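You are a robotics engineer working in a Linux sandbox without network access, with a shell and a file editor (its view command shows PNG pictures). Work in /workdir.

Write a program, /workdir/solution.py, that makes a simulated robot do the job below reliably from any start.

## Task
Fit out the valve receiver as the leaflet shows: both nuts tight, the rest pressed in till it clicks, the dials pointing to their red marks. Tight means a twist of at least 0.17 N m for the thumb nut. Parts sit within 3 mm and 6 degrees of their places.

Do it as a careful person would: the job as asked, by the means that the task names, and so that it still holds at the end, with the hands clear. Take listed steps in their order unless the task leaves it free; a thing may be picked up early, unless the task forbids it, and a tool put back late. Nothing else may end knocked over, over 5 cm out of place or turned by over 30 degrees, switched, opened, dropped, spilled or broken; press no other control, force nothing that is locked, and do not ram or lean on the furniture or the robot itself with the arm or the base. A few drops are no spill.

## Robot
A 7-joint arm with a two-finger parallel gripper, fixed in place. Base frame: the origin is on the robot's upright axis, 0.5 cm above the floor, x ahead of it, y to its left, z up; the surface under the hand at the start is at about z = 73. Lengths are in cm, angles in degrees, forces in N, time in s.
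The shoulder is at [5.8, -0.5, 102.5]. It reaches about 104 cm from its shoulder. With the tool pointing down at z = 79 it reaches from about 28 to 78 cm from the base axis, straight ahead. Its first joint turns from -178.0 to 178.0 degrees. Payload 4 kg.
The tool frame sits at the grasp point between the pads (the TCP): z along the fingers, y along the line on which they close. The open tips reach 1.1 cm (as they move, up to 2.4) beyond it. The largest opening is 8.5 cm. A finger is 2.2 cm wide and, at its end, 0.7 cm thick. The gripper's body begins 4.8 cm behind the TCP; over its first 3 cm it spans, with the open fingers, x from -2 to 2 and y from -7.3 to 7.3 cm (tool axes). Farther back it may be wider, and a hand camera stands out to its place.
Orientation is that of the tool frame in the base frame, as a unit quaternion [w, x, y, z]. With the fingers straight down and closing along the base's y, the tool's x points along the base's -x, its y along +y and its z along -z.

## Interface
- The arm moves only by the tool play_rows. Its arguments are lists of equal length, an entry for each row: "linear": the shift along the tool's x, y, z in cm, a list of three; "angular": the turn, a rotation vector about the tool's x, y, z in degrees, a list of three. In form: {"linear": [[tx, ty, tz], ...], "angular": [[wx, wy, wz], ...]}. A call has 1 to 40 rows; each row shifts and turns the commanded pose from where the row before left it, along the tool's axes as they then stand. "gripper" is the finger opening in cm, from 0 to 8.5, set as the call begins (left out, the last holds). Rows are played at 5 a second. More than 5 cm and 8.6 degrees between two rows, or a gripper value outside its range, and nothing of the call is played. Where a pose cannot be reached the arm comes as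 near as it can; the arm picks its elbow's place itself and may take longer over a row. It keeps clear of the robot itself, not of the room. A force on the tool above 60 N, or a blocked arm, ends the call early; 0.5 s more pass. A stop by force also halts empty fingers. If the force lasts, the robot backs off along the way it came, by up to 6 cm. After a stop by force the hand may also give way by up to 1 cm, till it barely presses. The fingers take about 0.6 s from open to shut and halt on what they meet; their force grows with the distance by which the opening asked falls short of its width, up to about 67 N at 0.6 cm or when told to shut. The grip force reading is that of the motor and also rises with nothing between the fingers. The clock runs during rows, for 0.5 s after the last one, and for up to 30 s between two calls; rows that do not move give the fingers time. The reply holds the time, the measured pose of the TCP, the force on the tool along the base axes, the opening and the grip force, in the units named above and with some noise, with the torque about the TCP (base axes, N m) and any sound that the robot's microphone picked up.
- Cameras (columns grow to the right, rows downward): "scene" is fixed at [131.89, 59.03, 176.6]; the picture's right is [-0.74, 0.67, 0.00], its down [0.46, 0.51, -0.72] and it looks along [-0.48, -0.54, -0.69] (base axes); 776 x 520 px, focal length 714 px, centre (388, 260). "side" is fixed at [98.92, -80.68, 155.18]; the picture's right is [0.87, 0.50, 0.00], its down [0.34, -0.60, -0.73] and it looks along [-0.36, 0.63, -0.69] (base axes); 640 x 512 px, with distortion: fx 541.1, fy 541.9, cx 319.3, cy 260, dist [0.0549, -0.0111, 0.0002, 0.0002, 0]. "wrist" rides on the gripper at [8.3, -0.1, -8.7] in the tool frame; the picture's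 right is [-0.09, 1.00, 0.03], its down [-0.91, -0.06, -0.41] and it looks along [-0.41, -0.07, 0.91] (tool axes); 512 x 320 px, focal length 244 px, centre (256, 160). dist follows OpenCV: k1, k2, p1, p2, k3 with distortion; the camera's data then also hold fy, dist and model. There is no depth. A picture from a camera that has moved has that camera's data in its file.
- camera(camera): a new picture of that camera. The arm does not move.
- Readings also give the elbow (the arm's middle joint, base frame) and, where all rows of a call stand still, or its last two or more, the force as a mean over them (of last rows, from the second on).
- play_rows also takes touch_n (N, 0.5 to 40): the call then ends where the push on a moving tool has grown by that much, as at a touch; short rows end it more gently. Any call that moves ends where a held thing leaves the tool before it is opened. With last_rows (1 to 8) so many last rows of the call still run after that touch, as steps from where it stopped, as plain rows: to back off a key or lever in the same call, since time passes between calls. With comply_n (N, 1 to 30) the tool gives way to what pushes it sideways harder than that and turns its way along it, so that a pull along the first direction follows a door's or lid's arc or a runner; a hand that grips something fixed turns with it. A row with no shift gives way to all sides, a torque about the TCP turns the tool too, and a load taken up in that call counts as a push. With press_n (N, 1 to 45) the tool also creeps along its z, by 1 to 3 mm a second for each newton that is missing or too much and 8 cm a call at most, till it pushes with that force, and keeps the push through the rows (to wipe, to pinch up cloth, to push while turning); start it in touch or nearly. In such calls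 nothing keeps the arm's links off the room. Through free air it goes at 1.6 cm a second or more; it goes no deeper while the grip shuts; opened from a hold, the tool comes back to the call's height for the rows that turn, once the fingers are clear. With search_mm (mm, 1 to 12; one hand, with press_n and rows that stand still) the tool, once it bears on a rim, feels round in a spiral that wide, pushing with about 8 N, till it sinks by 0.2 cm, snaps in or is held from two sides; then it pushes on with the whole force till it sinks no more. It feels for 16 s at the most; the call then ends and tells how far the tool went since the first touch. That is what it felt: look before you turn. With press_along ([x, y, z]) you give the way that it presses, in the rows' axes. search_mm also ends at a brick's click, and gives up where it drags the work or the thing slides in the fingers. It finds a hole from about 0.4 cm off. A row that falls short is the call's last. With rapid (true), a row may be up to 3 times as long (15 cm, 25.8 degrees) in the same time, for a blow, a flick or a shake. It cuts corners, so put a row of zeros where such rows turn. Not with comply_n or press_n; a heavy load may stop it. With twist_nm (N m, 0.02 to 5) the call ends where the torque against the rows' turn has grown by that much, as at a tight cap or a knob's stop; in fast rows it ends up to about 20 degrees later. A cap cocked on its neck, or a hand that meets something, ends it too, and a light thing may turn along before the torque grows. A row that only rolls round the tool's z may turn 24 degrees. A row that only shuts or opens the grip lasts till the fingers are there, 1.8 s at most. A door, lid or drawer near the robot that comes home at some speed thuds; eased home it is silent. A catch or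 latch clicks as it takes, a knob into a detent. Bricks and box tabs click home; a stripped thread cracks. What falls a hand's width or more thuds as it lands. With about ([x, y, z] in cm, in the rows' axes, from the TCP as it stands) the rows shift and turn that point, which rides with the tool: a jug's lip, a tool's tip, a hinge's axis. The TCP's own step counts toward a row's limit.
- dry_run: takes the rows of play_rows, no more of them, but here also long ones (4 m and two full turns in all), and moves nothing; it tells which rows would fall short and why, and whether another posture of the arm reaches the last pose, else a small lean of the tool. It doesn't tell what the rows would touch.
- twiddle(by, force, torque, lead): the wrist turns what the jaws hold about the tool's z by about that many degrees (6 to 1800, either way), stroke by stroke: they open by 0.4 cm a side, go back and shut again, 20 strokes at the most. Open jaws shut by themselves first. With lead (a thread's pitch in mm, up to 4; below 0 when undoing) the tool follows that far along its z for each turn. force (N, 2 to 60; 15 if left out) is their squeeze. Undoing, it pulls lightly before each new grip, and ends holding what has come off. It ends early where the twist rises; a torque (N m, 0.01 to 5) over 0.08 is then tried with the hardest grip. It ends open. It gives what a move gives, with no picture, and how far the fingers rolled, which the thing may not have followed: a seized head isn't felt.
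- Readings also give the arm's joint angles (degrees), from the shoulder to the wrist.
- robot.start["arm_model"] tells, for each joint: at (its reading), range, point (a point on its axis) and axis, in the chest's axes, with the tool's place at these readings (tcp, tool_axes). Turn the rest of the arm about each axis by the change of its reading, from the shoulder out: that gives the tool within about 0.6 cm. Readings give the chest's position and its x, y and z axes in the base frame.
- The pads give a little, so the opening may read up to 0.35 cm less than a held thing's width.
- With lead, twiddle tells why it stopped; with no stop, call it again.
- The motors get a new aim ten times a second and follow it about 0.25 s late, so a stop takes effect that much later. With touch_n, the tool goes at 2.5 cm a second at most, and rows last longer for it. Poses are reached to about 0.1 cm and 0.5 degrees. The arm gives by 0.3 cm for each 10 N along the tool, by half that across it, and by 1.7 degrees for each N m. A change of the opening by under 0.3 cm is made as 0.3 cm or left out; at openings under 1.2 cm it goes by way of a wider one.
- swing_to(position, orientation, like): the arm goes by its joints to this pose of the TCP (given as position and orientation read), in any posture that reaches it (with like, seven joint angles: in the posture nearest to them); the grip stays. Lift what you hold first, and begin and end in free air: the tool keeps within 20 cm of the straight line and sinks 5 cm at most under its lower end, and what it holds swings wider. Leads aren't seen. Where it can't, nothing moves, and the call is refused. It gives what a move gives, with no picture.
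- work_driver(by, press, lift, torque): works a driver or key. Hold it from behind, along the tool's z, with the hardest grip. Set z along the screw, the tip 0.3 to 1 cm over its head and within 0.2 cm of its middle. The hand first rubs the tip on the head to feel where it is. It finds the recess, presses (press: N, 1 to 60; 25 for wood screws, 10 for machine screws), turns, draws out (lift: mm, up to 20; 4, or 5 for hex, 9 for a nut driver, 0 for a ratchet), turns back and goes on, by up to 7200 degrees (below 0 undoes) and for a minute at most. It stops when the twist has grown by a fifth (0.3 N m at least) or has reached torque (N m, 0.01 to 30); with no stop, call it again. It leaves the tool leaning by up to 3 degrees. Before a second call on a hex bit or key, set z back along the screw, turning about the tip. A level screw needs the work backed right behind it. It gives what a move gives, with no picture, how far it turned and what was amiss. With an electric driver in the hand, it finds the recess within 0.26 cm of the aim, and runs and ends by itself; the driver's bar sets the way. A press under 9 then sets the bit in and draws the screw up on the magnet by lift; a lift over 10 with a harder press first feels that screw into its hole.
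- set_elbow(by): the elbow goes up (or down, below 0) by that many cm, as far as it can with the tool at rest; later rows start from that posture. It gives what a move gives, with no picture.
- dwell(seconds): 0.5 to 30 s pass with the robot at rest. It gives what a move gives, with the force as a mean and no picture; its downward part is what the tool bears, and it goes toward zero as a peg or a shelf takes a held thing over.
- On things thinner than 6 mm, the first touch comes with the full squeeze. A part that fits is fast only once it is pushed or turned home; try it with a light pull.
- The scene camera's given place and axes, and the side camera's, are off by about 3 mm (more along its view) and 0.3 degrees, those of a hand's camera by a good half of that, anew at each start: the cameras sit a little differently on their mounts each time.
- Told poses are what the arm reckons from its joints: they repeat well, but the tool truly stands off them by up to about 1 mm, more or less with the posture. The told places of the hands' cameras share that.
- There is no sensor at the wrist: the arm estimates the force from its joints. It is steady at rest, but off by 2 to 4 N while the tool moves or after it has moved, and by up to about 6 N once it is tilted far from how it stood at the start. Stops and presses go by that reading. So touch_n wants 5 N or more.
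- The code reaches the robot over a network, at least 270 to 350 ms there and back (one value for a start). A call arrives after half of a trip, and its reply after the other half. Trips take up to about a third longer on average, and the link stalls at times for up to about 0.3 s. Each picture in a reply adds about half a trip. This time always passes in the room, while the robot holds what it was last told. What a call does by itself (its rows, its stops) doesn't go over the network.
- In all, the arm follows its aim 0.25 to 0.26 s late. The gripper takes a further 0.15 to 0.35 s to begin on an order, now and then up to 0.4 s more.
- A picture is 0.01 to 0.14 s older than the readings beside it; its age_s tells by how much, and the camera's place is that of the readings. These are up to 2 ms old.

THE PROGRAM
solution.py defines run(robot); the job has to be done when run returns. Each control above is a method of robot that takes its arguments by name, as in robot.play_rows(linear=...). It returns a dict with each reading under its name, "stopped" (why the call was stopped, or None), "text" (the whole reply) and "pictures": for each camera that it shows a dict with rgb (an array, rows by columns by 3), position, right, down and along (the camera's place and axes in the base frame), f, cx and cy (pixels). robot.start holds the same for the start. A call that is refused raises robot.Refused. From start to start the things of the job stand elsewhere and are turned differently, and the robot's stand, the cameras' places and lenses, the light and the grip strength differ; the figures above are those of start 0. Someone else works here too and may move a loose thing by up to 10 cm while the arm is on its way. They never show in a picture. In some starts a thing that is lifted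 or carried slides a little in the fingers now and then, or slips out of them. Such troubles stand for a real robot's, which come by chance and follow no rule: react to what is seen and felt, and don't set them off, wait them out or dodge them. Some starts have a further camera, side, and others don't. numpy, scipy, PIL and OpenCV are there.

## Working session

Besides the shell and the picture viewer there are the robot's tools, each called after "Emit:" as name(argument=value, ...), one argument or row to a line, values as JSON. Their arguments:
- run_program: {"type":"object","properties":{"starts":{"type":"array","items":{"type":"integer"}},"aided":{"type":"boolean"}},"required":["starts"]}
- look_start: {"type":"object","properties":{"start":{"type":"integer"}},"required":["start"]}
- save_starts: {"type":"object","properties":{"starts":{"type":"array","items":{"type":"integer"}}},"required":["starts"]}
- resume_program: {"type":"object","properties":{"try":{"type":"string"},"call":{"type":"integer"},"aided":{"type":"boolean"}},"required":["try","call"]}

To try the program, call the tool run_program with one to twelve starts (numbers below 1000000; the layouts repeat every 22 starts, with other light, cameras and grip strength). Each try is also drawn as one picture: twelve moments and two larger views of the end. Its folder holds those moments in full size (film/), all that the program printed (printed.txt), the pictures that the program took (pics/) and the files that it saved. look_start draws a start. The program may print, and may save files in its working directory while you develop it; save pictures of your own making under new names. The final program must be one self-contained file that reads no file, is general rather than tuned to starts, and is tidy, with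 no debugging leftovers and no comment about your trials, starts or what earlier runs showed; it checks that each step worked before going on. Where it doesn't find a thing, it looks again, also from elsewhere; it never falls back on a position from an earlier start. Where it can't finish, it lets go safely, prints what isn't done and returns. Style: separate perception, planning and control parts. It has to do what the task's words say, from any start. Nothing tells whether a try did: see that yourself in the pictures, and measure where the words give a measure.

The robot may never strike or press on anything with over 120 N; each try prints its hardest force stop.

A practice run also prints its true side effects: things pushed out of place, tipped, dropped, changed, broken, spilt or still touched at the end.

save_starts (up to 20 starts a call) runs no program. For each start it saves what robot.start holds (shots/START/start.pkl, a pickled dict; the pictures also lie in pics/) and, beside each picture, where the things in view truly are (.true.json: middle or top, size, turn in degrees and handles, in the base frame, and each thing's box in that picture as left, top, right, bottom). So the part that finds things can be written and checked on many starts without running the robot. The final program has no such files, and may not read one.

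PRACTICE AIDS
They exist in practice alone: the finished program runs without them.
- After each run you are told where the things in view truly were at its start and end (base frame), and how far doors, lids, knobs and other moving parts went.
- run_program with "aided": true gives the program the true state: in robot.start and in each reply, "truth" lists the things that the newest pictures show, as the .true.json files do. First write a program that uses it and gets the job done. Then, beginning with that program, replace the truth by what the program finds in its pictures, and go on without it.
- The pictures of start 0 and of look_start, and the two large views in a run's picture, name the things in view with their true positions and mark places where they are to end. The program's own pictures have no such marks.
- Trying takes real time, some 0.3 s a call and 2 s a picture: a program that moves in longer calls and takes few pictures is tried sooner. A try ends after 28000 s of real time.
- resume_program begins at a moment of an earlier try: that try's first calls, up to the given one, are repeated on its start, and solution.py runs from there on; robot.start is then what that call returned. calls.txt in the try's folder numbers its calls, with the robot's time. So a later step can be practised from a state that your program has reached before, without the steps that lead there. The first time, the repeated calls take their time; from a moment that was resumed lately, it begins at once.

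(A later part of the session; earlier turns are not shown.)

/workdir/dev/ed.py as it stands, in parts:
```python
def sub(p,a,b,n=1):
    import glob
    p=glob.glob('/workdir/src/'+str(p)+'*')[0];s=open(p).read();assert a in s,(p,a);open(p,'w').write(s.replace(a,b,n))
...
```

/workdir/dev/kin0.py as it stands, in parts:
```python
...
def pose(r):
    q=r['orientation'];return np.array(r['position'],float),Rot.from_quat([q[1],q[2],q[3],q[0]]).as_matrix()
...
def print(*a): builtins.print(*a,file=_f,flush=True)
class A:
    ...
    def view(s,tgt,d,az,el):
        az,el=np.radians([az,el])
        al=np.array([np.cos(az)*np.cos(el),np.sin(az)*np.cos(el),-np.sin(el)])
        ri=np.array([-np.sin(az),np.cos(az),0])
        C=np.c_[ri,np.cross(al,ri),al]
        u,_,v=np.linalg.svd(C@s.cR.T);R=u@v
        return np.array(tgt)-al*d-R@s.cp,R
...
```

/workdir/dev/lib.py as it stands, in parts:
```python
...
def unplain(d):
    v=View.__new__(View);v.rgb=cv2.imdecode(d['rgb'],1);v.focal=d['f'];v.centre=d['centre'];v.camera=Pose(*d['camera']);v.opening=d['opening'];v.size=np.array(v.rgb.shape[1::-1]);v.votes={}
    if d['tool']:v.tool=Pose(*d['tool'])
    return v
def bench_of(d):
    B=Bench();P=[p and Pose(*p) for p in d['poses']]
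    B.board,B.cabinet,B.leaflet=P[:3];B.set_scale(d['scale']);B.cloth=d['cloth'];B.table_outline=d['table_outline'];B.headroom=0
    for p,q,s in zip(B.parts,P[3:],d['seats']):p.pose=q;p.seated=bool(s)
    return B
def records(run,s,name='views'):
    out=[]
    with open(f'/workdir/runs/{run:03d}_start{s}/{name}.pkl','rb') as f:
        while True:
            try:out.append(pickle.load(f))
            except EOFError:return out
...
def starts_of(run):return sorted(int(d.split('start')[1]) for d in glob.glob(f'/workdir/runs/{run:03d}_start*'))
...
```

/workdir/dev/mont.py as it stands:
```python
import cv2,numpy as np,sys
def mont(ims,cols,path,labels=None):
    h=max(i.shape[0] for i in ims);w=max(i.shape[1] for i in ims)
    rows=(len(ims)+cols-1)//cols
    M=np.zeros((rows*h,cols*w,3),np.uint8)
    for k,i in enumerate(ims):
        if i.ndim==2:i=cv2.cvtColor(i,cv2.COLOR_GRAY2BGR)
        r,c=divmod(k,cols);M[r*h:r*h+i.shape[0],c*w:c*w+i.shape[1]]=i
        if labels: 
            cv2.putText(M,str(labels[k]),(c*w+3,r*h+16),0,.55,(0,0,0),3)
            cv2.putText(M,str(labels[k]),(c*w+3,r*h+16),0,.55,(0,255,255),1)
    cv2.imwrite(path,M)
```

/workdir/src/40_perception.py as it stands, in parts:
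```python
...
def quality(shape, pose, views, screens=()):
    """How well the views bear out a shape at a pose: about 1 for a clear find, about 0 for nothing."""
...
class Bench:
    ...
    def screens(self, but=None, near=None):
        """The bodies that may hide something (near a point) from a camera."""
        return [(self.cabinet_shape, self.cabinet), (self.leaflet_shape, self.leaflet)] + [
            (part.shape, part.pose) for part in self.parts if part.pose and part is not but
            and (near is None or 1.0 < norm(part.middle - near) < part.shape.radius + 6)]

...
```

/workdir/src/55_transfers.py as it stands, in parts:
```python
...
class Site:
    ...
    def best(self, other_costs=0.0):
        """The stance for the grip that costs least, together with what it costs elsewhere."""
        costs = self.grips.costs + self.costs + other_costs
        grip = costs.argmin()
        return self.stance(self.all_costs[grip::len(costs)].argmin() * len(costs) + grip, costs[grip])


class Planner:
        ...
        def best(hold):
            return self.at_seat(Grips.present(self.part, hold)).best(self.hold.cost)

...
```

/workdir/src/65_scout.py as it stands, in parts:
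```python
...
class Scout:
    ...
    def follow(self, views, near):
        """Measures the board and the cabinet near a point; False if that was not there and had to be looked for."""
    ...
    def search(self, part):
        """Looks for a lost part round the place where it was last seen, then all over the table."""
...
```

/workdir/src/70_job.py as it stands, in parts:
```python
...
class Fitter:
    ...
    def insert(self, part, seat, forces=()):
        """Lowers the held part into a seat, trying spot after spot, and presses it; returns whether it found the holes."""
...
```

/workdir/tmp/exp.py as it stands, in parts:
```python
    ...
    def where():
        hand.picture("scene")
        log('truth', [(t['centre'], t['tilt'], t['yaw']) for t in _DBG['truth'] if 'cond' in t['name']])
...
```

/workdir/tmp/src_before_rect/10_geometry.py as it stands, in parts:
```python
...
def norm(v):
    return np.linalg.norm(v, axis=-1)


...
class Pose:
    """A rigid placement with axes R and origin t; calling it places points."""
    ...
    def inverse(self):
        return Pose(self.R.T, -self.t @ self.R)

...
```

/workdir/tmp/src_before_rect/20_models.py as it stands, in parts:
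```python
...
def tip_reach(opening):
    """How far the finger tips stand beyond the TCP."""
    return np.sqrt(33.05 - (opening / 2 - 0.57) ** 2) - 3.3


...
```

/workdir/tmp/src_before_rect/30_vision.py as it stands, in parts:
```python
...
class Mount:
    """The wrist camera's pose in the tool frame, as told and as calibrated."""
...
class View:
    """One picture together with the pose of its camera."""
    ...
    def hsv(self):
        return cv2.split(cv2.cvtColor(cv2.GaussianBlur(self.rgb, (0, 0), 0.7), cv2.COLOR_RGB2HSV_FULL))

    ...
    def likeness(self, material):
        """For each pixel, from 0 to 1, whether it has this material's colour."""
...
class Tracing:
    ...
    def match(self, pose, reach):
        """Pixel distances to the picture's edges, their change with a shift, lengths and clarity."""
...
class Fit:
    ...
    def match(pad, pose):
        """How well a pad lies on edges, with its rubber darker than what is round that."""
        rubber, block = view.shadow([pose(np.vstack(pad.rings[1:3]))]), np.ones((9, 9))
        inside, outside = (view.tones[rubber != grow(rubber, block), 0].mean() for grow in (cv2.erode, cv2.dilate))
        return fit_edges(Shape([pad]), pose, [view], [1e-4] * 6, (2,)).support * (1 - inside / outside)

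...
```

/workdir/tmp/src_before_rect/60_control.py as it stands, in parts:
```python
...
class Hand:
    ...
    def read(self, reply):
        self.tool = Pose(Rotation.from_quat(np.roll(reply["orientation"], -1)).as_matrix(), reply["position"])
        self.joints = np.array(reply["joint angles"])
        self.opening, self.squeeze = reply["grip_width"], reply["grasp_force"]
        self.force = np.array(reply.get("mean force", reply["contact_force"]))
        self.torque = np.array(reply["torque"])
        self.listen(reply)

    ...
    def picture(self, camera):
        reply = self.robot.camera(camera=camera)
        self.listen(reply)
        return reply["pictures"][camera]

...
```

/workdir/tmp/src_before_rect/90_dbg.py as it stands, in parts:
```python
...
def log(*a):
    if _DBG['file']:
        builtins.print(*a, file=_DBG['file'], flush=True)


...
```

```bash
cd /workdir; grep "^board\|^d0.*inspect" runs/038_start401/log.txt | cut -c1-150 | head -24; echo; cat > dev/boardz.py <<'EOF'
from lib import *
for run in map(int,sys.argv[1:]):
  for s in starts_of(run):
    R=records(run,s);z=np.array([r['state']['table'] for r in R]);b=np.array([r['state']['poses'][0][1] for r in R])
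    print(run,s,'table %.2f'%z[0],'dz %.2f..%.2f'%((z-z[0]).min(),(z-z[0]).max()),'med %.2f'%np.median(z-z[0]),'dxy %.2f'%norm((b-b[0])[:,:2]).max())
EOF
cd dev; python boardz.py 38 28 24
```

```text
board [ 0.02 -0.03  0.19] support 0.50
d002_inspect_condenser q 1.11 true-est [-0.1   0.02 -0.01] tilt 90/90 yaw 77.0/77
board [-0.09  0.01  0.12] support 0.59
d005_inspect_condenser q 1.09 true-est [0.04 0.04 0.01] tilt 90/90 yaw -180.0/-180
board [-0.13  0.18 -0.08] support 0.49
d011_inspect_condenser q 0.89 true-est [-0.05 -0.   -0.  ] tilt 111/113 yaw -66.0/-65
board [ 0.22 -0.67  0.64] support 0.55
d014_inspect_condenser q 0.93 true-est [-0.05 -0.01  0.04] tilt 90/90 yaw 180.0/179
board [-0.11  0.27 -0.2 ] support 0.67
d017_inspect_condenser q 1.03 true-est [ 0.03  0.04 -0.03] tilt 90/90 yaw -149.0/-149
board [ 0.15 -0.41  0.33] support 0.57
d020_inspect_condenser q 0.12 true-est [-0.36 -1.58 -1.65] tilt 90/8 yaw 178.0/-5
board [ 0.04  0.59 -0.04] support 0.57
d022_inspect_condenser q 0.29 true-est [-0.22 -0.12 -1.6 ] tilt 90/173 yaw 178.0/1
board [-0.04  0.   -0.21] support 0.60
d024_inspect_condenser q 0.81 true-est [-0.09  0.03 -0.04] tilt 90/90 yaw 179.0/178
board [-0.1  -0.06  0.04] support 0.55
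d027_inspect_condenser q 0.83 true-est [ 0.01 -0.01 -0.02] tilt 90/90 yaw -29.0/-29
board [0.08 0.16 0.05] support 0.55
d030_inspect_condenser q 0.88 true-est [ 0.05 -0.02 -0.06] tilt 90/90 yaw -151.0/-151
board [ 0.08  0.01 -0.08] support 0.52
d033_inspect_condenser q 0.85 true-est [-0.06 -0.01  0.05] tilt 90/90 yaw 6.0/-173
board [ 0.02 -0.03 -0.02] support 0.45
d036_inspect_condenser q 0.85 true-est [-0.11  0.05  0.08] tilt 90/90 yaw -29.0/151

38 310 table 73.27 dz 0.00..0.11 med 0.09 dxy 0.16
38 314 table 73.90 dz 0.00..0.21 med 0.12 dxy 0.38
38 323 table 73.80 dz 0.00..0.14 med 0.10 dxy 0.14
38 345 table 73.88 dz -0.27..0.53 med 0.07 dxy 0.52
38 400 table 74.33 dz 0.00..0.18 med 0.12 dxy 0.52
38 401 table 73.46 dz 0.00..1.01 med 0.76 dxy 0.83
38 402 table 73.98 dz 0.00..0.21 med 0.14 dxy 0.20
38 403 table 73.98 dz -0.06..0.01 med -0.01 dxy 0.20
38 404 table 74.07 dz 0.00..0.13 med 0.05 dxy 0.23
38 405 table 72.84 dz 0.00..0.12 med 0.06 dxy 0.16
38 22007 table 73.90 dz -0.09..0.13 med 0.09 dxy 0.24
38 132017 table 74.32 dz -0.03..0.09 med 0.03 dxy 0.13
28 88 table 72.88 dz 0.00..0.22 med 0.12 dxy 0.41
28 89 table 74.13 dz 0.00..0.50 med 0.14 dxy 0.72
28 90 table 73.33 dz -0.06..0.09 med 0.05 dxy 0.40
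28 91 table 73.40 dz -0.18..0.23 med 0.05 dxy 0.34
28 92 table 74.40 dz -0.05..0.14 med 0.05 dxy 0.17
28 95 table 73.98 dz -0.23..0.14 med -0.02 dxy 0.82
28 97 table 72.81 dz 0.00..0.20 med 0.11 dxy 0.19
28 100 table 73.59 dz -0.01..0.34 med 0.08 dxy 0.25
28 101 table 73.08 dz -0.05..0.61 med 0.05 dxy 0.39
28 102 table 73.74 dz -0.13..0.03 med -0.01 dxy 0.42
28 105 table 74.34 dz -0.11..0.42 med 0.00 dxy 1.14
28 108 table 73.07 dz -0.13..0.10 med 0.05 dxy 0.38
24 71 table 73.59 dz -0.36..0.16 med 0.05 dxy 0.48
24 72 table 73.92 dz 0.00..0.28 med 0.16 dxy 0.38
24 74 table 74.08 dz -0.02..0.15 med 0.06 dxy 0.27
24 76 table 74.09 dz -0.36..0.11 med 0.03 dxy 0.27
24 77 table 73.11 dz 0.00..0.27 med 0.10 dxy 0.49
24 81 table 73.88 dz -0.03..0.29 med 0.07 dxy 0.21
24 82 table 72.74 dz 0.00..0.28 med 0.16 dxy 0.29
24 84 table 73.81 dz 0.00..0.14 med 0.05 dxy 0.30
24 85 table 74.42 dz -0.26..0.16 med -0.03 dxy 0.28
24 86 table 73.01 dz -0.02..0.42 med 0.07 dxy 0.65
24 87 table 73.96 dz 0.00..0.57 med 0.13 dxy 0.39
```

```bash
cd /workdir; grep -n "hover_pilot\|inspect_pilot" runs/038_start314/log.txt | cut -c1-140 | head -6; grep -n -B7 "^laying 0.3 *\[74.19\|^laying 0.6 *\[71.71" runs/038_start314/log.txt | grep -v "   \. " | cut -c1-200; cat dev/show.py | head -20
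```

```text
303:d027_inspect_pilotlight q 0.47 true-est [ 0.09 -0.04 -0.06] tilt 0/0 yaw 130.0/-40
310:d028_hover_pilotlight q 0.05 true-est [ 0.03 -0.08 -0.06] tilt 0/0 yaw 130.0/-55
322:d029_inspect_pilotlight not found
336:d031_inspect_pilotlight q 0.50 true-est [ 0.07 -0.06  0.  ] tilt 0/0 yaw 130.0/-89
342:d032_hover_pilotlight q 0.01 true-est [ 0.12 -0.04  0.  ] tilt 0/0 yaw 130.0/151
353:d033_inspect_pilotlight not found
187-hold q 0.29 [0.01 0.   0.02] [ 0.03  0.45 -0.06] other 0.51 [-0.22 -0.06  0.74] [-1.84 13.06 -1.52] SLID
188-at pad edge
189-cabinet [ 0.2  -0.04 -0.07] [-0.17  0.03 -0.38] support 0.43 share 0.52
190-d017_seat_condenser q 0.78 true-est [-0.2  -0.37  0.5 ] tilt 0/13 yaw 136.0/-44
191:laying 0.3   [74.19 38.45 75.21] [ 0.   -0.91  0.42]
--
552-pressed 12 [ 0.01  0.01 -0.  ] [ 0.14 -0.22 -0.09] [-0.36  0.39  3.19] lead [-0.07 -0.06  0.    0.    0.    0.  ]
554-moment [ 0.02 -0.14 -0.05] eased [0. 0. 0.]
555-pressed 20 [ 0.02  0.06 -0.02] [ 0.52 -0.38  0.42] [-1.85 -1.29 11.28] lead [-0.17 -0.08  0.   -0.24  0.36 -0.  ]
557-moment [ 0.01 -0.3  -0.18] eased [0. 0. 0.]
558-pressed 30 [ 0.01  0.1  -0.06] [ 0.4  -0.66  0.06] [-0.82 -0.83 19.71] lead [-0.44 -0.24  0.   -1.14  1.12 -0.  ]
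559:laying 0.6   [71.71 16.15 75.02] [ 0. -1.  0.]
"""python dev/show.py RUN_START:n,n-m [more] -> tmp/a.png ; env W=tile size, C=columns"""
import sys,glob,cv2,os,numpy as np
W=int(os.environ.get('W',300));C=int(os.environ.get('C',4));ims=[]
for a in sys.argv[1:]:
    r,ns=a.split(':');run,st=r.split('_')
    for n in ns.split(','):
        lo,hi=(n.split('-')*2)[:2] if '-' in n else (n,n)
        for k in range(int(lo),int(hi)+1):
            for f in glob.glob(f'/workdir/runs/{int(run):03d}_start{st}/d{k:03d}_*.jpg'):
                im=cv2.imread(f)
                tiles=[im[:,j:j+400] for j in range(0,im.shape[1],400)] if im.shape[0]==400 else [np.pad(im[:,j:j+512],((96,96),(0,0),(0,0))) for j in range(0,im.shape[1],512)] if im.shape[0]==320 else [im]
                for t in tiles:
                    t=cv2.resize(t,(W,W),interpolation=cv2.INTER_AREA);cv2.putText(t,st+':'+os.path.basename(f)[1:-4],(3,14),0,.45,(0,255,255),1,cv2.LINE_AA);ims.append(t)
C=min(C,len(ims));ims+=[ims[0]*0]*(-len(ims)%C)
cv2.imwrite('/workdir/tmp/a.png',np.vstack([np.hstack(ims[k:k+C]) for k in range(0,len(ims),C)]))
```

```bash
cd /workdir; W=260 C=5 python dev/show.py 38_314:17,27,28,32
```

```text
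(no output)
```

View /workdir/tmp/a.png

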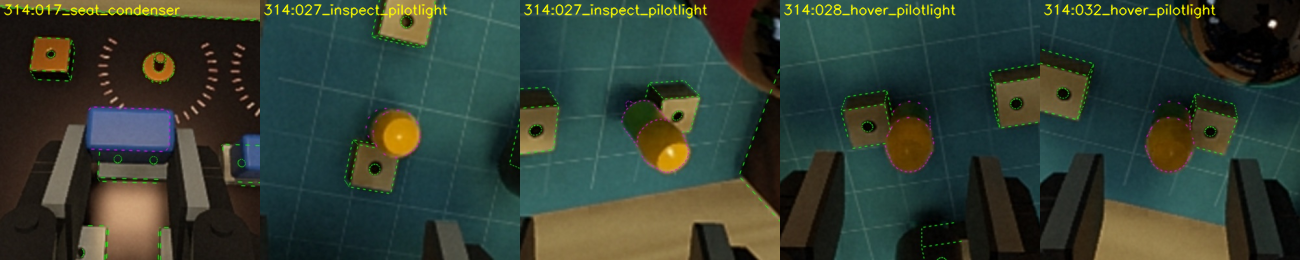

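```bash
cd /workdir; sed -n 8,32p src/20_models.py; sed -n '/^def calibrate_mount/,$p' src/30_vision.py | tail -12; cd dev; cat > gain.py <<'EOF'
from lib import *
def brighter(v,g):
    u=View.__new__(View);u.__dict__.update({k:v.__dict__[k] for k in('focal','centre','camera','opening','size','tool')});u.votes={};u.rgb=cv2.convertScaleAbs(v.rgb,alpha=g);return u
if __name__=='__main__':
  todo=[(run,s) for run in(38,28,24) for s in starts_of(run)]
  for run,s in todo[int(sys.argv[1])::2]:
    R=records(run,s);V=[unplain(v) for v in R[0]['views'][::2]]
    teal=np.median(np.concatenate([v.hsv[2][v.likeness('teal')>.5] for v in V]))/255
    tab=np.median(np.concatenate([v.hsv[2][v.table>50] for v in V]))/255
    Q=[]
    for r in R:
        if 'hover' in r['name'] and r['part'] in(3,4,7,8):
            B=bench_of(r['state']);p=B.parts[r['part']];v=unplain(r['views'][0])
            Q.append([quality(p.shape,p.pose,[brighter(v,g)],B.screens(p,p.middle)) for g in(1,1.3,1.7,2.2)])
    print('%.2f %.2f'%(teal,tab),run,s,np.mean(Q,0).round(2),np.min(Q,0).round(2))
EOF
(python gain.py 0 & python gain.py 1; wait) | sort
```

```text
COLOURS = {
    "amber": [((27, 50), (0.55, 1), (0.5, 1))],
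    "beech": [((22, 55), (0.2, 0.6), (0.4, 1))],
    "black": [((-20, 70), (0, 0.58), (0, 0.38)), (ANY_HUE, (0, 0.25), (0, 0.38)), (ANY_HUE, (0, 1), (0, 0.08))],
    "blue": [((206, 235), (0.35, 0.9), (0.3, 1))],
    "brass": [((25, 55), (0.6, 1), (0.25, 1)), ((30, 65), (0.25, 1), (0.8, 1)),
              (ANY_HUE, (0, 0.4), (0.98, 1))],
    "brown": [((0, 29), (0.45, 0.95), (0.12, 0.48))],
    "gold": [((33, 56), (0.55, 0.95), (0.4, 1))],
    "green": [((92, 145), (0.33, 0.8), (0.15, 0.85))],
    "maroon": [((-12, 18), (0.52, 1), (0.2, 0.78))],
    "mirror": [((-20, 70), (0, 0.6), (0, 0.26)), (ANY_HUE, (0, 0.25), (0, 0.35)), (ANY_HUE, (0, 1), (0, 0.15))],
    "orange": [((15, 40), (0.55, 1), (0.5, 1)), ((12, 30), (0.42, 1), (0.85, 1))],
    "purple": [((250, 325), (0.2, 1), (0.1, 1))],
    "red": [((-12, 15), (0.6, 1), (0.35, 1))],
    "silver": [(ANY_HUE, (0, 0.18), (0.3, 1))],
    "steel": [(ANY_HUE, (0, 0.4), (0.22, 1))],
    "table": [((10, 62), (0.2, 0.85), (0.4, 1))],
    "teal": [((150, 202), (0.3, 0.85), (0.2, 0.9))],
    "walnut": [((10, 50), (0.3, 0.9), (0.1, 0.6))],
    "white": [(ANY_HUE, (0, 0.3), (0.5, 1))],
    "yellow": [((22, 45), (0.48, 0.88), (0.3, 0.9))],
}


    def match(pad, pose):
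        """How well a pad lies on edges, with its rubber darker than what is round that."""
        rubber, block = view.shadow([pose(np.vstack(pad.rings[1:3]))]), np.ones((9, 9))
        inside, outside = (view.tones[rubber != grow(rubber, block), 0].mean() for grow in (cv2.erode, cv2.dilate))
        return fit_edges(Shape([pad]), pose, [view], [1e-4] * 6, (2,)).support * (1 - inside / outside)

    view, pads = View(pictures[0]), pad_solids(opening)
    view.camera = told
    view.rgb = np.sqrt(255 * np.mean([picture["rgb"] for picture in pictures], 0))
    poses = [fit_edges(Shape(pads), Pose(t=shift), [view], [0.3] * 3 + [0.17] * 3, (6, 5, 4, 3, 2, 1.5, 1),
                       frame=Pose(t=told.t)).pose for shift in product((-0.3, 0, 0.3), repeat=3)]
    return Mount(told, max(poses, key=lambda pose: min(match(pad, pose) for pad in pads)).inverse @ told)
0.35 0.63 38 345 [0.52 0.59 0.61 0.6 ] [0.41 0.45 0.48 0.42]
0.36 0.53 38 314 [0.46 0.69 0.84 0.86] [-0.05  0.29  0.51  0.61]
0.40 0.80 38 323 [0.87 0.94 0.91 0.82] [0.54 0.64 0.57 0.3 ]
0.44 0.73 38 132017 [0.79 0.84 0.78 0.61] [0.57 0.59 0.58 0.23]
0.45 0.62 28 90 [0.84 0.87 0.88 0.71] [0.26 0.31 0.38 0.4 ]
0.45 0.64 38 404 [0.92 0.97 0.95 0.74] [0.55 0.66 0.67 0.37]
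0.46 0.69 24 84 [0.85 0.86 0.78 0.64] [0.43 0.46 0.16 0.17]
0.46 0.78 38 400 [0.8  0.87 0.9  0.84] [0.47 0.56 0.61 0.56]
0.46 0.79 24 77 [0.67 0.71 0.7  0.55] [0.06 0.07 0.07 0.07]
0.47 0.61 28 92 [0.85 0.9  0.87 0.7 ] [0.48 0.53 0.58 0.34]
0.48 0.63 24 86 [0.78 0.83 0.84 0.67] [0.69 0.73 0.74 0.51]
0.48 0.75 28 102 [0.79 0.79 0.66 0.44] [0.62 0.69 0.28 0.08]
0.49 0.62 24 87 [0.83 0.89 0.86 0.78] [0.39 0.53 0.62 0.49]
0.49 0.67 28 101 [0.68 0.72 0.66 0.56] [0.26 0.3  0.26 0.19]
0.49 0.84 38 401 [0.82 0.87 0.84 0.74] [-0.28 -0.27 -0.27 -0.26]
0.50 0.72 38 310 [0.8  0.82 0.82 0.7 ] [0.45 0.45 0.41 0.22]
0.51 0.71 24 72 [0.67 0.81 0.84 0.75] [0.15 0.48 0.6  0.35]
0.51 0.78 24 71 [1.04 0.92 0.68 0.45] [0.93 0.79 0.48 0.27]
0.51 0.83 28 89 [0.75 0.78 0.68 0.49] [0.6  0.66 0.41 0.08]
0.52 0.75 38 405 [0.95 0.95 0.82 0.49] [0.77 0.73 0.23 0.22]
0.52 0.90 28 95 [1.   0.99 0.89 0.6 ] [0.67 0.73 0.68 0.31]
0.54 0.71 28 97 [0.95 0.95 0.8  0.64] [0.74 0.82 0.42 0.41]
0.54 0.93 28 91 [0.92 0.92 0.81 0.64] [-0.15 -0.35 -0.43 -0.46]
0.55 0.68 24 74 [0.92 0.97 0.89 0.65] [0.57 0.66 0.47 0.27]
0.55 0.80 28 88 [0.99 0.99 0.87 0.61] [0.76 0.81 0.51 0.33]
0.55 0.84 38 402 [1.   1.02 0.93 0.63] [0.67 0.68 0.71 0.33]
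0.55 0.89 28 105 [0.82 0.82 0.7  0.43] [0.65 0.67 0.31 0.21]
0.56 0.96 24 81 [0.91 0.96 0.83 0.56] [0.66 0.73 0.49 0.09]
0.57 0.76 28 100 [0.93 0.96 0.78 0.58] [0.46 0.54 0.56 0.36]
0.58 0.95 24 85 [0.87 0.81 0.62 0.44] [0.57 0.43 0.43 0.23]
0.59 0.76 38 403 [0.93 0.92 0.85 0.58] [0.7  0.68 0.6  0.2 ]
0.60 0.76 24 76 [0.95 0.88 0.75 0.53] [0.74 0.39 0.31 0.18]
0.61 0.69 28 108 [0.93 0.97 0.88 0.64] [0.7  0.71 0.66 0.35]
0.74 0.84 24 82 [0.86 0.83 0.6  0.37] [ 0.71  0.63  0.02 -0.18]
0.75 0.95 38 22007 [0.87 0.71 0.47 0.28] [0.18 0.44 0.16 0.04]
```

```bash
cd /workdir && python - <<'EOF'
import sys,re;sys.path.insert(0,'dev')
from ed import sub
sub('30','''    """The wrist camera's pose in the tool frame, as told and as calibrated."""
    told: Pose
    true: Pose
''','''    """The wrist camera's pose in the tool frame, as told and as calibrated, and the gain that its pictures need."""
    told: Pose
    true: Pose
    gain: float = 1.0
''')
sub('30','''        self.rgb = np.ascontiguousarray(picture["rgb"], np.uint8)
''','''        self.rgb = cv2.convertScaleAbs(np.ascontiguousarray(picture["rgb"], np.uint8), alpha=mount.gain if mount else 1)
''')
sub('30','''def calibrate_mount(''','''def needed_gain(pictures):
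    """The gain that makes up for dim light, judged by the board."""
    values = np.concatenate([view.hsv[2][view.likeness("teal") > 0.5] for view in map(View, pictures)])
    return float(np.clip(140 / np.median(values), 1, 2)) if len(values) else 1.0


def calibrate_mount(''')
sub('30','''    return Mount(told, max(poses, key=lambda pose: min(match(pad, pose) for pad in pads)).inverse @ told)
''','''    best = max(poses, key=lambda pose: min(match(pad, pose) for pad in pads))
    return Mount(told, best.inverse @ told, needed_gain(pictures))
''')
sub('40','''        fit = follow(self.board_shape, self.board, views, near, 0.001, self.screens())
        log('board', (fit.pose @ self.board.inverse)(near) - near, 'support %.2f' % fit.support)  #dbg
        if fit.support > 0.2:
            self.board, self.table = fit.pose, fit.pose.t[2] - 0.8 * self.scale
''','''        """Measures the board with the most care near a point. It lies fast, so a fit that strays from the others is wrong."""
        self.board_fits = self.board_fits or [self.board]
        usual = Pose(self.board_fits[0].R, np.median([pose.t for pose in self.board_fits], 0))
        fit = follow(self.board_shape, usual, views, near, 0.001, self.screens())
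        log('board', (fit.pose @ usual.inverse)(near) - near, 'support %.2f' % fit.support)  #dbg
        if fit.support > 0.2 and norm(fit.pose(usual.inverse(near)) - near) < 0.35:
            self.board = fit.pose
            self.board_fits.append(fit.pose)
            self.table = np.median([pose.t[2] for pose in self.board_fits]) - 0.8 * self.scale
''')
sub('40','return np.where(on_board, self.board.t[2], self.table)','return self.table + 0.8 * self.scale * on_board')
sub('40','''        self.parts = []
        self.headroom''','''        self.parts, self.board_fits = [], []
        self.headroom''')
EOF
cat > dev/slipdepth.py <<'EOF'
import re,glob,sys,collections
sys.path.insert(0,'/workdir/dev')
from lib import tip_reach
C=collections.Counter();S=collections.Counter();N=collections.Counter()
for f in sorted(glob.glob('/workdir/runs/0*/log.txt')):
    run=int(f.split('/')[-2][:3])
    if run<int(sys.argv[1]):continue
    for seg in re.split(r'\n(?=plan )',open(f).read())[1:]:
        seg=re.split(r'\n(?===)',seg)[0]
        m=re.match(r'plan (\w+) ([\d.]+) lean ([\d.]+) \[(.*?)\] [\d.]+ ([a-z ]+?) back',seg);w=re.search(r'g ([\d.]+) ([\d.]+) q.*\nwidth ([\d.]+) for ([\d.]+)',seg)
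        if not(m and w) or m[5] not in('condenser','pilot light','orange coil') or 'did not get hold' in seg:continue
        x,_,z=map(float,m[4].split());d=min((1.3,.9,.6,.48,.35,.1,-.15),key=lambda d:abs(tip_reach(float(w[4]))-z-d))
        firm=abs(float(w[4])-{'c':2.68,'p':1.55,'o':4.1}[m[5][0]])<.2 or float(w[4])<1.5
        key=(m[5][:9],max(min(d,.9),.1) if firm else -1);C[key]+=1;S[key]+='slipped' in seg;N[key]+='not go home' in seg or 'SLID' in seg
print('; '.join(f'{k[0][0]} {k[1]}: {S[k]}+{N[k]}/{C[k]}' for k in sorted(C)))
EOF
python dev/slipdepth.py 18; grep -n "PILOT\b" src/20_models.py | head -3; grep -A2 "^PILOT\|^CONDENSER" src/20_models.py
```

```text
c -1: 3+9/59; c 0.1: 7+10/81; c 0.35: 2+7/114; c 0.48: 0+0/8; c 0.6: 0+1/21; c 0.9: 0+0/1; o -1: 1+1/9; o 0.1: 5+0/24; o 0.35: 3+2/72; o 0.48: 0+0/4; o 0.6: 1+0/27; o 0.9: 0+0/12; p -1: 3+4/21; p 0.1: 2+2/13; p 0.35: 1+2/34; p 0.6: 2+3/31; p 0.9: 0+0/7
207:PILOT = Kind("pilot light", pilot_solids(), ["amber"], 0, [X * 88], [X * 180], [Pinch(Z * 1.5)], 1.0, 0)
221:    [(PILOT, (7.2, -4.4, 1.2, 0))],
232:    ((PILOT,), (-19.45, -6.8, 1.2)),
CONDENSER = Kind("condenser", condenser_solids(), ["blue"], 180, [X * 90, Y * 90, X * 180],
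                 [Y * 90, Y * 180, Y * 270], [Pinch(Z * 1.6, [X, Y])])
DIAL = Kind("dial", dial_solids(), ["brown"], 360, [X * 123, X * 180], [Z * a for a in range(12, 360, 12)],
--
PILOT = Kind("pilot light", pilot_solids(), ["amber"], 0, [X * 88], [X * 180], [Pinch(Z * 1.5)], 1.0, 0)
HORN = Kind("horn", horn_solids(), ["maroon"], 360,
            [Y * 90] + [turn_vector(turn(X * 75 * side) @ turn(Z * 15 * side)) for side in (1, -1)], [],
```

```bash
cd /workdir; awk '/== pilot light attempt 1/,0' runs/038_start22007/log.txt | grep -v "   \. \|^moment\|^cabinet\|^board\|^neigh\|^refit\|   relay\|^tumbled" | sed 's/  */ /g; s/ lead.*//' | cut -c1-150 | head -64
```

```text
== pilot light attempt 1 call 261 t 589 cpu 49 wall 851
d038_inspect_pilotlight q 0.92 true-est [ 0.06 0.12 -0.05] tilt 87/87 yaw 175.0/173
plan direct 2.7 lean 47.0 [-0.75 -0. 1.84] 2.5 pilot light back 0.0
hover shift [-0. 0. -0.]
d039_hover_pilotlight q 0.96 true-est [ 0.07 0.12 -0.05] tilt 87/87 yaw 175.0/173
width 1.47 for 1.6 arrived True
hold q 0.40 [ 0.07 -0.01 0.06] [-0.42 0.08 0.36] other 0.40 [0.06 0. 0.05] [-0.91 -2.79 0.58] 
d040_lifted_pilotlight q 0.43 true-est [ 0.08 0.14 -0.16] tilt 87/87 yaw 173.0/172
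seating 1.5 lean 39.0
hold q 0.23 [0.06 0.04 0.06] [-1.23 -0.19 1.04] other 0.21 [-0.12 0.03 0.35] [-2.29 -0.59 0.12] 
d041_seat_pilotlight q 0.23 true-est [-0.04 0.14 -0.02] tilt 0/2 yaw 87.0/54
hold q 0.18 [0.07 0. 0.06] [-0.7 -0.37 0.59] other 0.23 [0.06 0.03 0.06] [-2.12 -0.63 2.48] 
d042_seat_pilotlight q 0.19 true-est [-0.02 0.12 -0.07] tilt 1/2 yaw 87.0/54
poke [0. 0. 0.] [-0.07 -0.13 -0.06] [-0.12 -0.22 -0.27] elev 23
pressed 20 [-0.01 0. -0. ] [ 0.56 -0.19 -0.04] [ 1.62 -0.26 16.64]
pressed 30 [-0.02 -0.02 -0.33] [0.06 0.04 0.17] [-1.8 -1.56 24.11]
pressed 40 [-0.34 -0.63 -1.83] [-0.21 -0.37 -0.4 ] [ 0.61 -8.48 30.84]
pressed 45 [-0.31 -0.61 -1.84] [ 0.61 -0.17 -0.32] [ -0.57 -14.45 41.64]
pressed 45 [-0.27 -0.55 -1.88] [ 1.48 -1.57 -0.41] [ 3.78 -14.41 40.45]
pressed 55 [-0.23 -0.57 -1.93] [ 3.61 -1.8 -2.05] [ 5.53 -16.27 53.76]
NO CLICK [-0.36 -0.14 -1.72] [ 2.67 -2.13 -1.39]
eased [-0.12 -0.39 -1.02] [ 0.11 -3.73 13.78]
hold q -0.14 [-0. 0.05 -0.01] [ 1.27 -0.03 -1.07] other -0.08 [-0.55 0.18 -0.14] [5.72 1.46 7.6 ] 
noclick misfit [-0.3 -0.62 0.13] [-0.8 -5.87 12.32]
d043_noclick_pilotlight q -0.08 true-est [-0.14 0.19 0.46] tilt 24/7 yaw 83.0/53
laying 0.6 [38.68 39.82 75.05] [-0.39 -0.92 0.03]
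TROUBLE it slipped out of the fingers
TROUBLE it did not go home
== pilot light attempt 2 call 301 t 694 cpu 57 wall 1031
d044_search_pilotlight q 0.68 true-est [0.01 0.02 0.04] tilt 87/86 yaw 82.0/-99
d045_inspect_pilotlight q 0.87 true-est [ 0.04 0.01 -0.08] tilt 87/88 yaw 82.0/81
plan direct 2.1 lean 55.0 [-0.75 -0. 1.84] 3.4 pilot light back 0.0
hover shift [-0. -0.01 -0. ]
d046_hover_pilotlight q 0.79 true-est [ 0.04 0.02 -0.08] tilt 87/88 yaw 82.0/81
width 1.54 for 1.6 arrived True
hold q 0.64 [ 0.03 -0. 0.03] [-0.18 -0.25 0.11] other 0.61 [ 0.01 -0. 0.07] [-0.21 -0.62 0.13] 
d047_lifted_pilotlight q 0.58 true-est [ 0.07 0.05 -0.04] tilt 87/87 yaw 82.0/80
seating 1.2 lean 32.0
hold q 0.31 [ 0.02 -0.01 0.04] [ 0.31 0.04 -0.2 ] other 0.35 [-0. -0.01 0.08] [ 0.36 0.25 -0.23] 
d048_seat_pilotlight q 0.23 true-est [ 0.02 -0.02 -0.08] tilt 1/1 yaw -172.0/160
hold q 0.25 [ 0.03 -0. 0.04] [ 0.07 0.05 -0.05] other 0.21 [ 0.01 -0. 0.08] [ 0.05 0.66 -0.03] 
d049_seat_pilotlight q 0.13 true-est [ 0.05 -0.1 -0.09] tilt 3/3 yaw -171.0/161
poke [0. 0. 0.] [-0.05 0.04 -0.05] [-0.04 0.11 -0.27] elev 29
pressed 20 [ 0.01 0. -0.01] [-0.11 -0.09 -0.06] [ 2.44 -0.25 15.33]
pressed 30 [-0.12 -0.01 -0.04] [-0.44 -0.06 -0.15] [ 0.1 -0.39 24.21]
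pressed 40 [-0.08 -0.02 -1.43] [ 0.13 -0.22 -0.11] [-2.77 -2.08 25.67]
pressed 45 [-0.1 -0.03 -1.46] [-0.1 -0.7 -0.13] [-3.06 -2.43 39.31]
pressed 45 [-0.11 -0.03 -1.48] [ 0.78 -1.05 0.04] [-1.31 -0.32 39.61]
pressed 55 [-0.12 -0.04 -1.5 ] [ 0.52 -1.55 -0.07] [-2.36 -0.65 52.14]
NO CLICK [ 0.02 -0.04 -1.35] [ 0.83 -2.82 -0.13]
eased [ 0.12 -0.05 -0.65] [ -3.79 -0.46 119.71]
hold q -0.18 [ 0.02 -0.03 0.03] [-0.07 -0.07 0.04] other 0.04 [-0.66 0.02 -0.51] [ 1.26 2.72 -0.8 ] 
noclick misfit [-0.06 0.05 0.15] [ -5.22 0.18 119.76]
d050_noclick_pilotlight q -0.12 true-est [-0.05 -0.21 0.8 ] tilt 6/6 yaw -164.0/160
d051_done_pilotlight q 0.02 true-est [-0.35 -0.41 0.8 ] tilt 20/6 yaw -165.0/160
== pilot light attempt 3 call 345 t 798 cpu 68 wall 1196
d052_inspect_pilotlight q 0.45 true-est [0.59 0.64 0.81] tilt 20/0 yaw -165.0/169
plan direct 0.1 lean 0.0 [0. 0. 1.14] 3.4 pilot light back 0.0
hover shift [-0.17 0.01 0. ]
d053_hover_pilotlight q 0.15 true-est [0.75 0.63 0.81] tilt 20/0 yaw -165.0/-56
width 1.47 for 1.6 arrived True
hold q -0.04 [ 0.01 -0. -0. ] [0.02 0.06 0. ] other -0.03 [ 0.51 -0.04 0.4 ] [-0.24 -0.37 0. ] 
d054_lifted_pilotlight q -0.04 true-est [0.9 0.67 0.76] tilt 19/0 yaw -165.0/-56
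seating 0.0 lean 2.0
```

```bash
cd /workdir; cat src/58_groping.py | sed -n 6,50p; cat > dev/pilotstat.py <<'EOF'
import re,glob,sys
out=[]
for f in sorted(glob.glob('/workdir/runs/0*/log.txt')):
    run=int(f.split('/')[-2][:3])
    if run<21:continue
    for seg in re.split(r'\n(?===)',open(f).read()):
        if sys.argv[1] not in seg[:30]:continue
        for m in re.finditer(r'poke \[[^\]]*\] \[([^\]]*)\] \[([^\]]*)\] elev (\d+)\n((?:(?!poke|seen).*\n)*?)(NO CLICK|CLICK) \[(.*?)\]',seg):
            a,b,c=[list(map(float,m[k].split())) for k in(1,2,6)];F=re.findall(r'pressed (\d+)',m[4])
            out.append((m[5][0],b[2],f"{a[2]:.2f}>{b[2]:.2f} lat{((b[0]-a[0])**2+(b[1]-a[1])**2)**.5:.2f} F{F[-1] if F else 0} {c[2]:.2f}"+(' '+f.split('/')[-2].replace('_start',':')) *(m[5][0]=='N' or b[2]>-.45)))
for k in 'CN':print(k,'; '.join(o[2] for o in sorted(out) if o[0]==k))
EOF
python dev/pilotstat.py pilot
```

```text
class Groping:
    """Chooses where to try next for holes that a part has missed.

    A spot is a shift along the camera's line of sight, one across it, and a turn.
    """
    SPOTS = np.moveaxis(np.mgrid[-28:29, -20:21, -14:15], 0, -1) * [0.025, 0.025, 1]

    def __init__(self, kind, sight, doubt):
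        self.sight, twist = sight, 5.5 if kind in VALVES else 0.5 * kind.play + 0.01
        self.spread = doubt * np.array([0.1 if sight[2] < -0.35 else 0.2, 0.05, twist])
        self.slack = np.array([0.09, 0.09, 1.5 * kind.play + 0.01])
        self.hints, self.untried = 0, 1
        self.drifts, self.heights = [], {}

    def hint(self, spot, seen, weight):
        """Notes where the camera puts a part that stands on the surface at a spot.

        The camera errs most along its line of sight, so the height that it gives tells of its error.
        """
        sight = self.sight
        error = np.clip(seen[2] * sight[2] * norm(sight[:2]) / (sight[2] ** 2 + 0.06), -0.5, 0.5)
        holes = (spot - seen) * [1, 1, 0] + X * error
        self.hints += weight * (1 + ((self.SPOTS - holes) / self.spread) ** 2 / 3).prod(-1) ** -2

    def missed(self, aimed, reached, height):
        """Notes a try: where it was aimed, and where and how low the part got when it was pressed."""
        self.drifts.append(reached - aimed)
        self.heights[tuple(aimed)] = height
        for spot in (aimed, reached):
            self.untried *= 1 - 0.6 * np.exp(-norm((self.SPOTS - spot) / self.slack) ** 4)

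    def next_spot(self, surface):
        """A spot where the part turns out to have sunk below the surface, or else the likeliest one."""
        lowest = min(self.heights, key=self.heights.get)
        if self.heights[lowest] < surface - ENTERED:
            return np.array(lowest)
        likeliest = gaussian_filter(self.hints * self.untried, self.slack / [0.05, 0.05, 2]).argmax()
        return self.SPOTS.reshape(-1, 3)[likeliest] - np.mean(self.drifts, 0) / 2
C -0.99>-0.99 lat0.00 F0 0.00; -0.03>-0.95 lat0.03 F0 0.01; -0.95>-0.95 lat0.00 F0 -0.00; -0.95>-0.95 lat0.00 F0 0.00; -0.94>-0.94 lat0.00 F0 0.00; -0.93>-0.93 lat0.00 F0 0.00; -0.92>-0.92 lat0.00 F0 0.00; -0.91>-0.91 lat0.00 F0 -0.00; -0.88>-0.88 lat0.00 F0 0.00; -0.87>-0.87 lat0.00 F0 -0.00; -0.87>-0.87 lat0.00 F0 0.00; -0.00>-0.86 lat0.00 F0 -0.00; -0.82>-0.82 lat0.00 F0 0.00; -0.38>-0.79 lat0.04 F0 0.02; -0.79>-0.79 lat0.00 F0 0.00; -0.33>-0.77 lat0.13 F20 -0.05; -0.76>-0.76 lat0.00 F0 -0.00; -0.75>-0.75 lat0.00 F12 -0.43; -0.74>-0.74 lat0.00 F0 -0.00; -0.34>-0.73 lat0.05 F0 0.03; -0.73>-0.73 lat0.00 F0 -0.00; -0.73>-0.73 lat0.00 F0 0.00; -0.73>-0.73 lat0.00 F0 0.00; -0.73>-0.73 lat0.00 F12 -0.17; -0.72>-0.72 lat0.00 F0 -0.00; -0.66>-0.66 lat0.00 F12 -0.18; -0.65>-0.65 lat0.00 F12 -0.32; -0.57>-0.57 lat0.00 F12 -0.33; -0.35>-0.46 lat0.03 F20 -0.33; -0.35>-0.45 lat0.02 F20 -0.43; -0.44>-0.44 lat0.00 F20 -0.52 028:101; 0.04>-0.43 lat0.03 F40 -0.66 028:91; -0.42>-0.42 lat0.00 F20 -0.38 038:402; -0.41>-0.41 lat0.00 F20 -0.49 024:76; -0.39>-0.39 lat0.00 F20 -0.37 028:105; -0.39>-0.39 lat0.00 F30 -0.49 021:53; -0.38>-0.38 lat0.00 F30 -0.49 038:400; -0.35>-0.35 lat0.00 F20 -0.52 021:23; 0.03>-0.34 lat0.23 F45 -0.78 038:405; -0.30>-0.30 lat0.00 F20 -0.47 028:92; 0.05>-0.21 lat0.09 F40 -0.80 028:89; -0.11>-0.11 lat0.00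 F40 -0.72 024:85
N -1.25>-1.25 lat0.00 F55 -1.35 024:84; -1.19>-1.19 lat0.00 F55 -0.28 038:22007; -0.93>-0.93 lat0.00 F0 0.00 024:74; -0.88>-0.88 lat0.00 F0 0.00 021:25; -0.85>-0.85 lat0.00 F0 0.00 021:51; -0.05>-0.27 lat0.07 F55 -1.35 038:22007; -0.06>-0.27 lat0.10 F55 -1.72 038:22007; 0.04>-0.21 lat0.29 F55 0.01 021:25; 0.05>-0.17 lat0.05 F55 0.14 021:51
```

```bash
cd /workdir; grep -n "ENTERED =" src/*.py; cat > dev/rimstat.py <<'EOF'
import re,glob,sys,collections
out=collections.defaultdict(list);N=collections.Counter()
for f in sorted(glob.glob('/workdir/runs/0*/log.txt')):
    run=int(f.split('/')[-2][:3])
    if run<21:continue
    for seg in re.split(r'\n(?===)',open(f).read())[1:]:
        k=seg[3:seg.index(' attempt')].split()[-1]
        for m in re.finditer(r'poke \[[^\]]*\] \[([^\]]*)\] \[([^\]]*)\] elev (\d+)\n((?:(?!poke|seen).*\n)*?)(NO CLICK|CLICK) \[(.*?)\]',seg):
            a,b,c=[list(map(float,m[j].split())) for j in(1,2,6)];F=re.findall(r'pressed (\d+)',m[4]);N[k]+=1
            if F and a[2]>-.22 and b[2]>-.5 and k not in('nut','transformer'):out[k].append((b[2],f"{m[5][0]} {a[2]:.2f}>{b[2]:.2f} F{F[-1]} {c[2]:.1f}"))
for k in out:print(k,N[k],'; '.join(o[1] for o in sorted(out[k])))
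EOF
python dev/rimstat.py; grep -A9 "^d049_seat" runs/038_start22007/log.txt | cut -c1-210
```

```text
src/58_groping.py:3:ENTERED = 0.2    # how far a part has to sink to count as in its holes
valve 108 C -0.13>-0.49 F20 -0.4; C 0.01>-0.49 F20 -0.5; C 0.03>-0.49 F20 -0.4; C 0.01>-0.48 F30 -0.5; C 0.09>-0.48 F20 -0.4; C -0.05>-0.45 F30 -0.5; C -0.18>-0.45 F30 -0.4; C 0.00>-0.44 F40 -0.5; C 0.08>-0.43 F30 -0.4; C -0.01>-0.42 F30 -0.4; C -0.20>-0.42 F30 -0.4; C 0.01>-0.42 F30 -0.4; C 0.14>-0.42 F20 -0.5; C -0.01>-0.41 F30 -0.4; C 0.17>-0.41 F20 -0.4; C 0.02>-0.40 F30 -0.5; C 0.05>-0.39 F30 -0.4; C 0.12>-0.39 F30 -0.4; C 0.10>-0.38 F30 -0.4; C -0.08>-0.37 F20 -0.4; C 0.10>-0.37 F30 -0.5; C 0.22>-0.37 F20 -0.4; C -0.01>-0.35 F20 -0.4; C -0.13>-0.35 F30 -0.4; C 0.09>-0.34 F40 -1.1; C 0.13>-0.31 F30 -0.4; C 0.08>-0.30 F30 -0.4; C 0.28>-0.27 F30 -0.4; C 0.12>-0.25 F30 -0.5; C -0.19>-0.19 F30 -0.6; C -0.19>-0.19 F40 -0.7; C 0.26>-0.18 F30 -0.4; C -0.15>-0.15 F30 -0.7; C -0.13>-0.13 F20 -0.7; C -0.13>-0.13 F30 -0.7; C 0.17>-0.12 F40 -0.6; C -0.04>-0.04 F30 -0.6; C 0.66>0.30 F40 -0.5
light 51 C 0.04>-0.43 F40 -0.7; C 0.03>-0.34 F45 -0.8; N -0.05>-0.27 F55 -1.4; N -0.06>-0.27 F55 -1.7; C 0.05>-0.21 F40 -0.8; N 0.04>-0.21 F55 0.0; N 0.05>-0.17 F55 0.1; C -0.11>-0.11 F40 -0.7
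coil 121 C -0.15>-0.15 F40 -0.8; C 0.94>0.08 F20 -0.1; C 0.91>0.12 F40 -0.1
condenser 101 N -0.16>-0.38 F55 -1.6
d049_seat_pilotlight q 0.13 true-est [ 0.05 -0.1  -0.09] tilt 3/3 yaw -171.0/161
   . 332 772.8 play_ {'n': 1, 'd': [0.24, -0.09, 0.4], 'gripper': 0} p [57.44, 21.68, 85.49] F [-1.1, 2.5, -0.4] T [-0.56, -0.26, 0.09] g 1.54 30.0 q [34, 62, 0, 47, 22, 96, 35] 
   . 333 776.6 play_ {'n': 15, 'd': [0.77, 0.02, 1.28], 'touch_n': 11} p [57.51, 21.65, 85.23] F [-2.2, 3.4, 4.9] T [-0.57, -0.11, -0.05] g 1.54 30.0 q [34, 62, 0, 47, 21, 95, 35] {'stopped': 'stopped in row 15
   . 334 778.6 play_ {'n': 6, 'd': [-0.06, -0.09, 0.04], 'press_n': 14} p [57.58, 21.62, 85.01] F [1.04, 2.98, 12.35] T [-0.58, -0.27, 0.1] g 1.54 29.9 q [34, 63, 0, 47, 22, 95, 35] 
moment [ 0.11 -0.1   0.1 ] eased [0. 0. 0.]
poke [0. 0. 0.] [-0.05  0.04 -0.05] [-0.04  0.11 -0.27] elev 29
   . 335 780.8 play_ {'n': 6, 'd': [-0.03, -0.04, 0.02], 'press_n': 20} p [57.57, 21.62, 85.0] F [0.24, 3.15, 20.23] T [-0.71, -0.21, 0.07] g 1.54 29.9 q [34, 63, 0, 47, 22, 95, 35] 
moment [ 0.1  -0.09  0.08] eased [0. 0. 0.]
pressed 20 [ 0.01  0.   -0.01] [-0.11 -0.09 -0.06] [ 2.44 -0.25 15.33] lead [-0.15 -0.06 -0.01  0.    0.    0.  ]
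   . 336 782.9 play_ {'n': 6, 'd': [-0.01, 0.11, 0.01], 'press_n': 30} p [57.7, 21.61, 84.97] F [-2.1, 3.01, 29.11] T [-0.84, -0.02, -0.01] g 1.54 29.7 q [34, 63, 0, 46, 22, 95, 35] 
```

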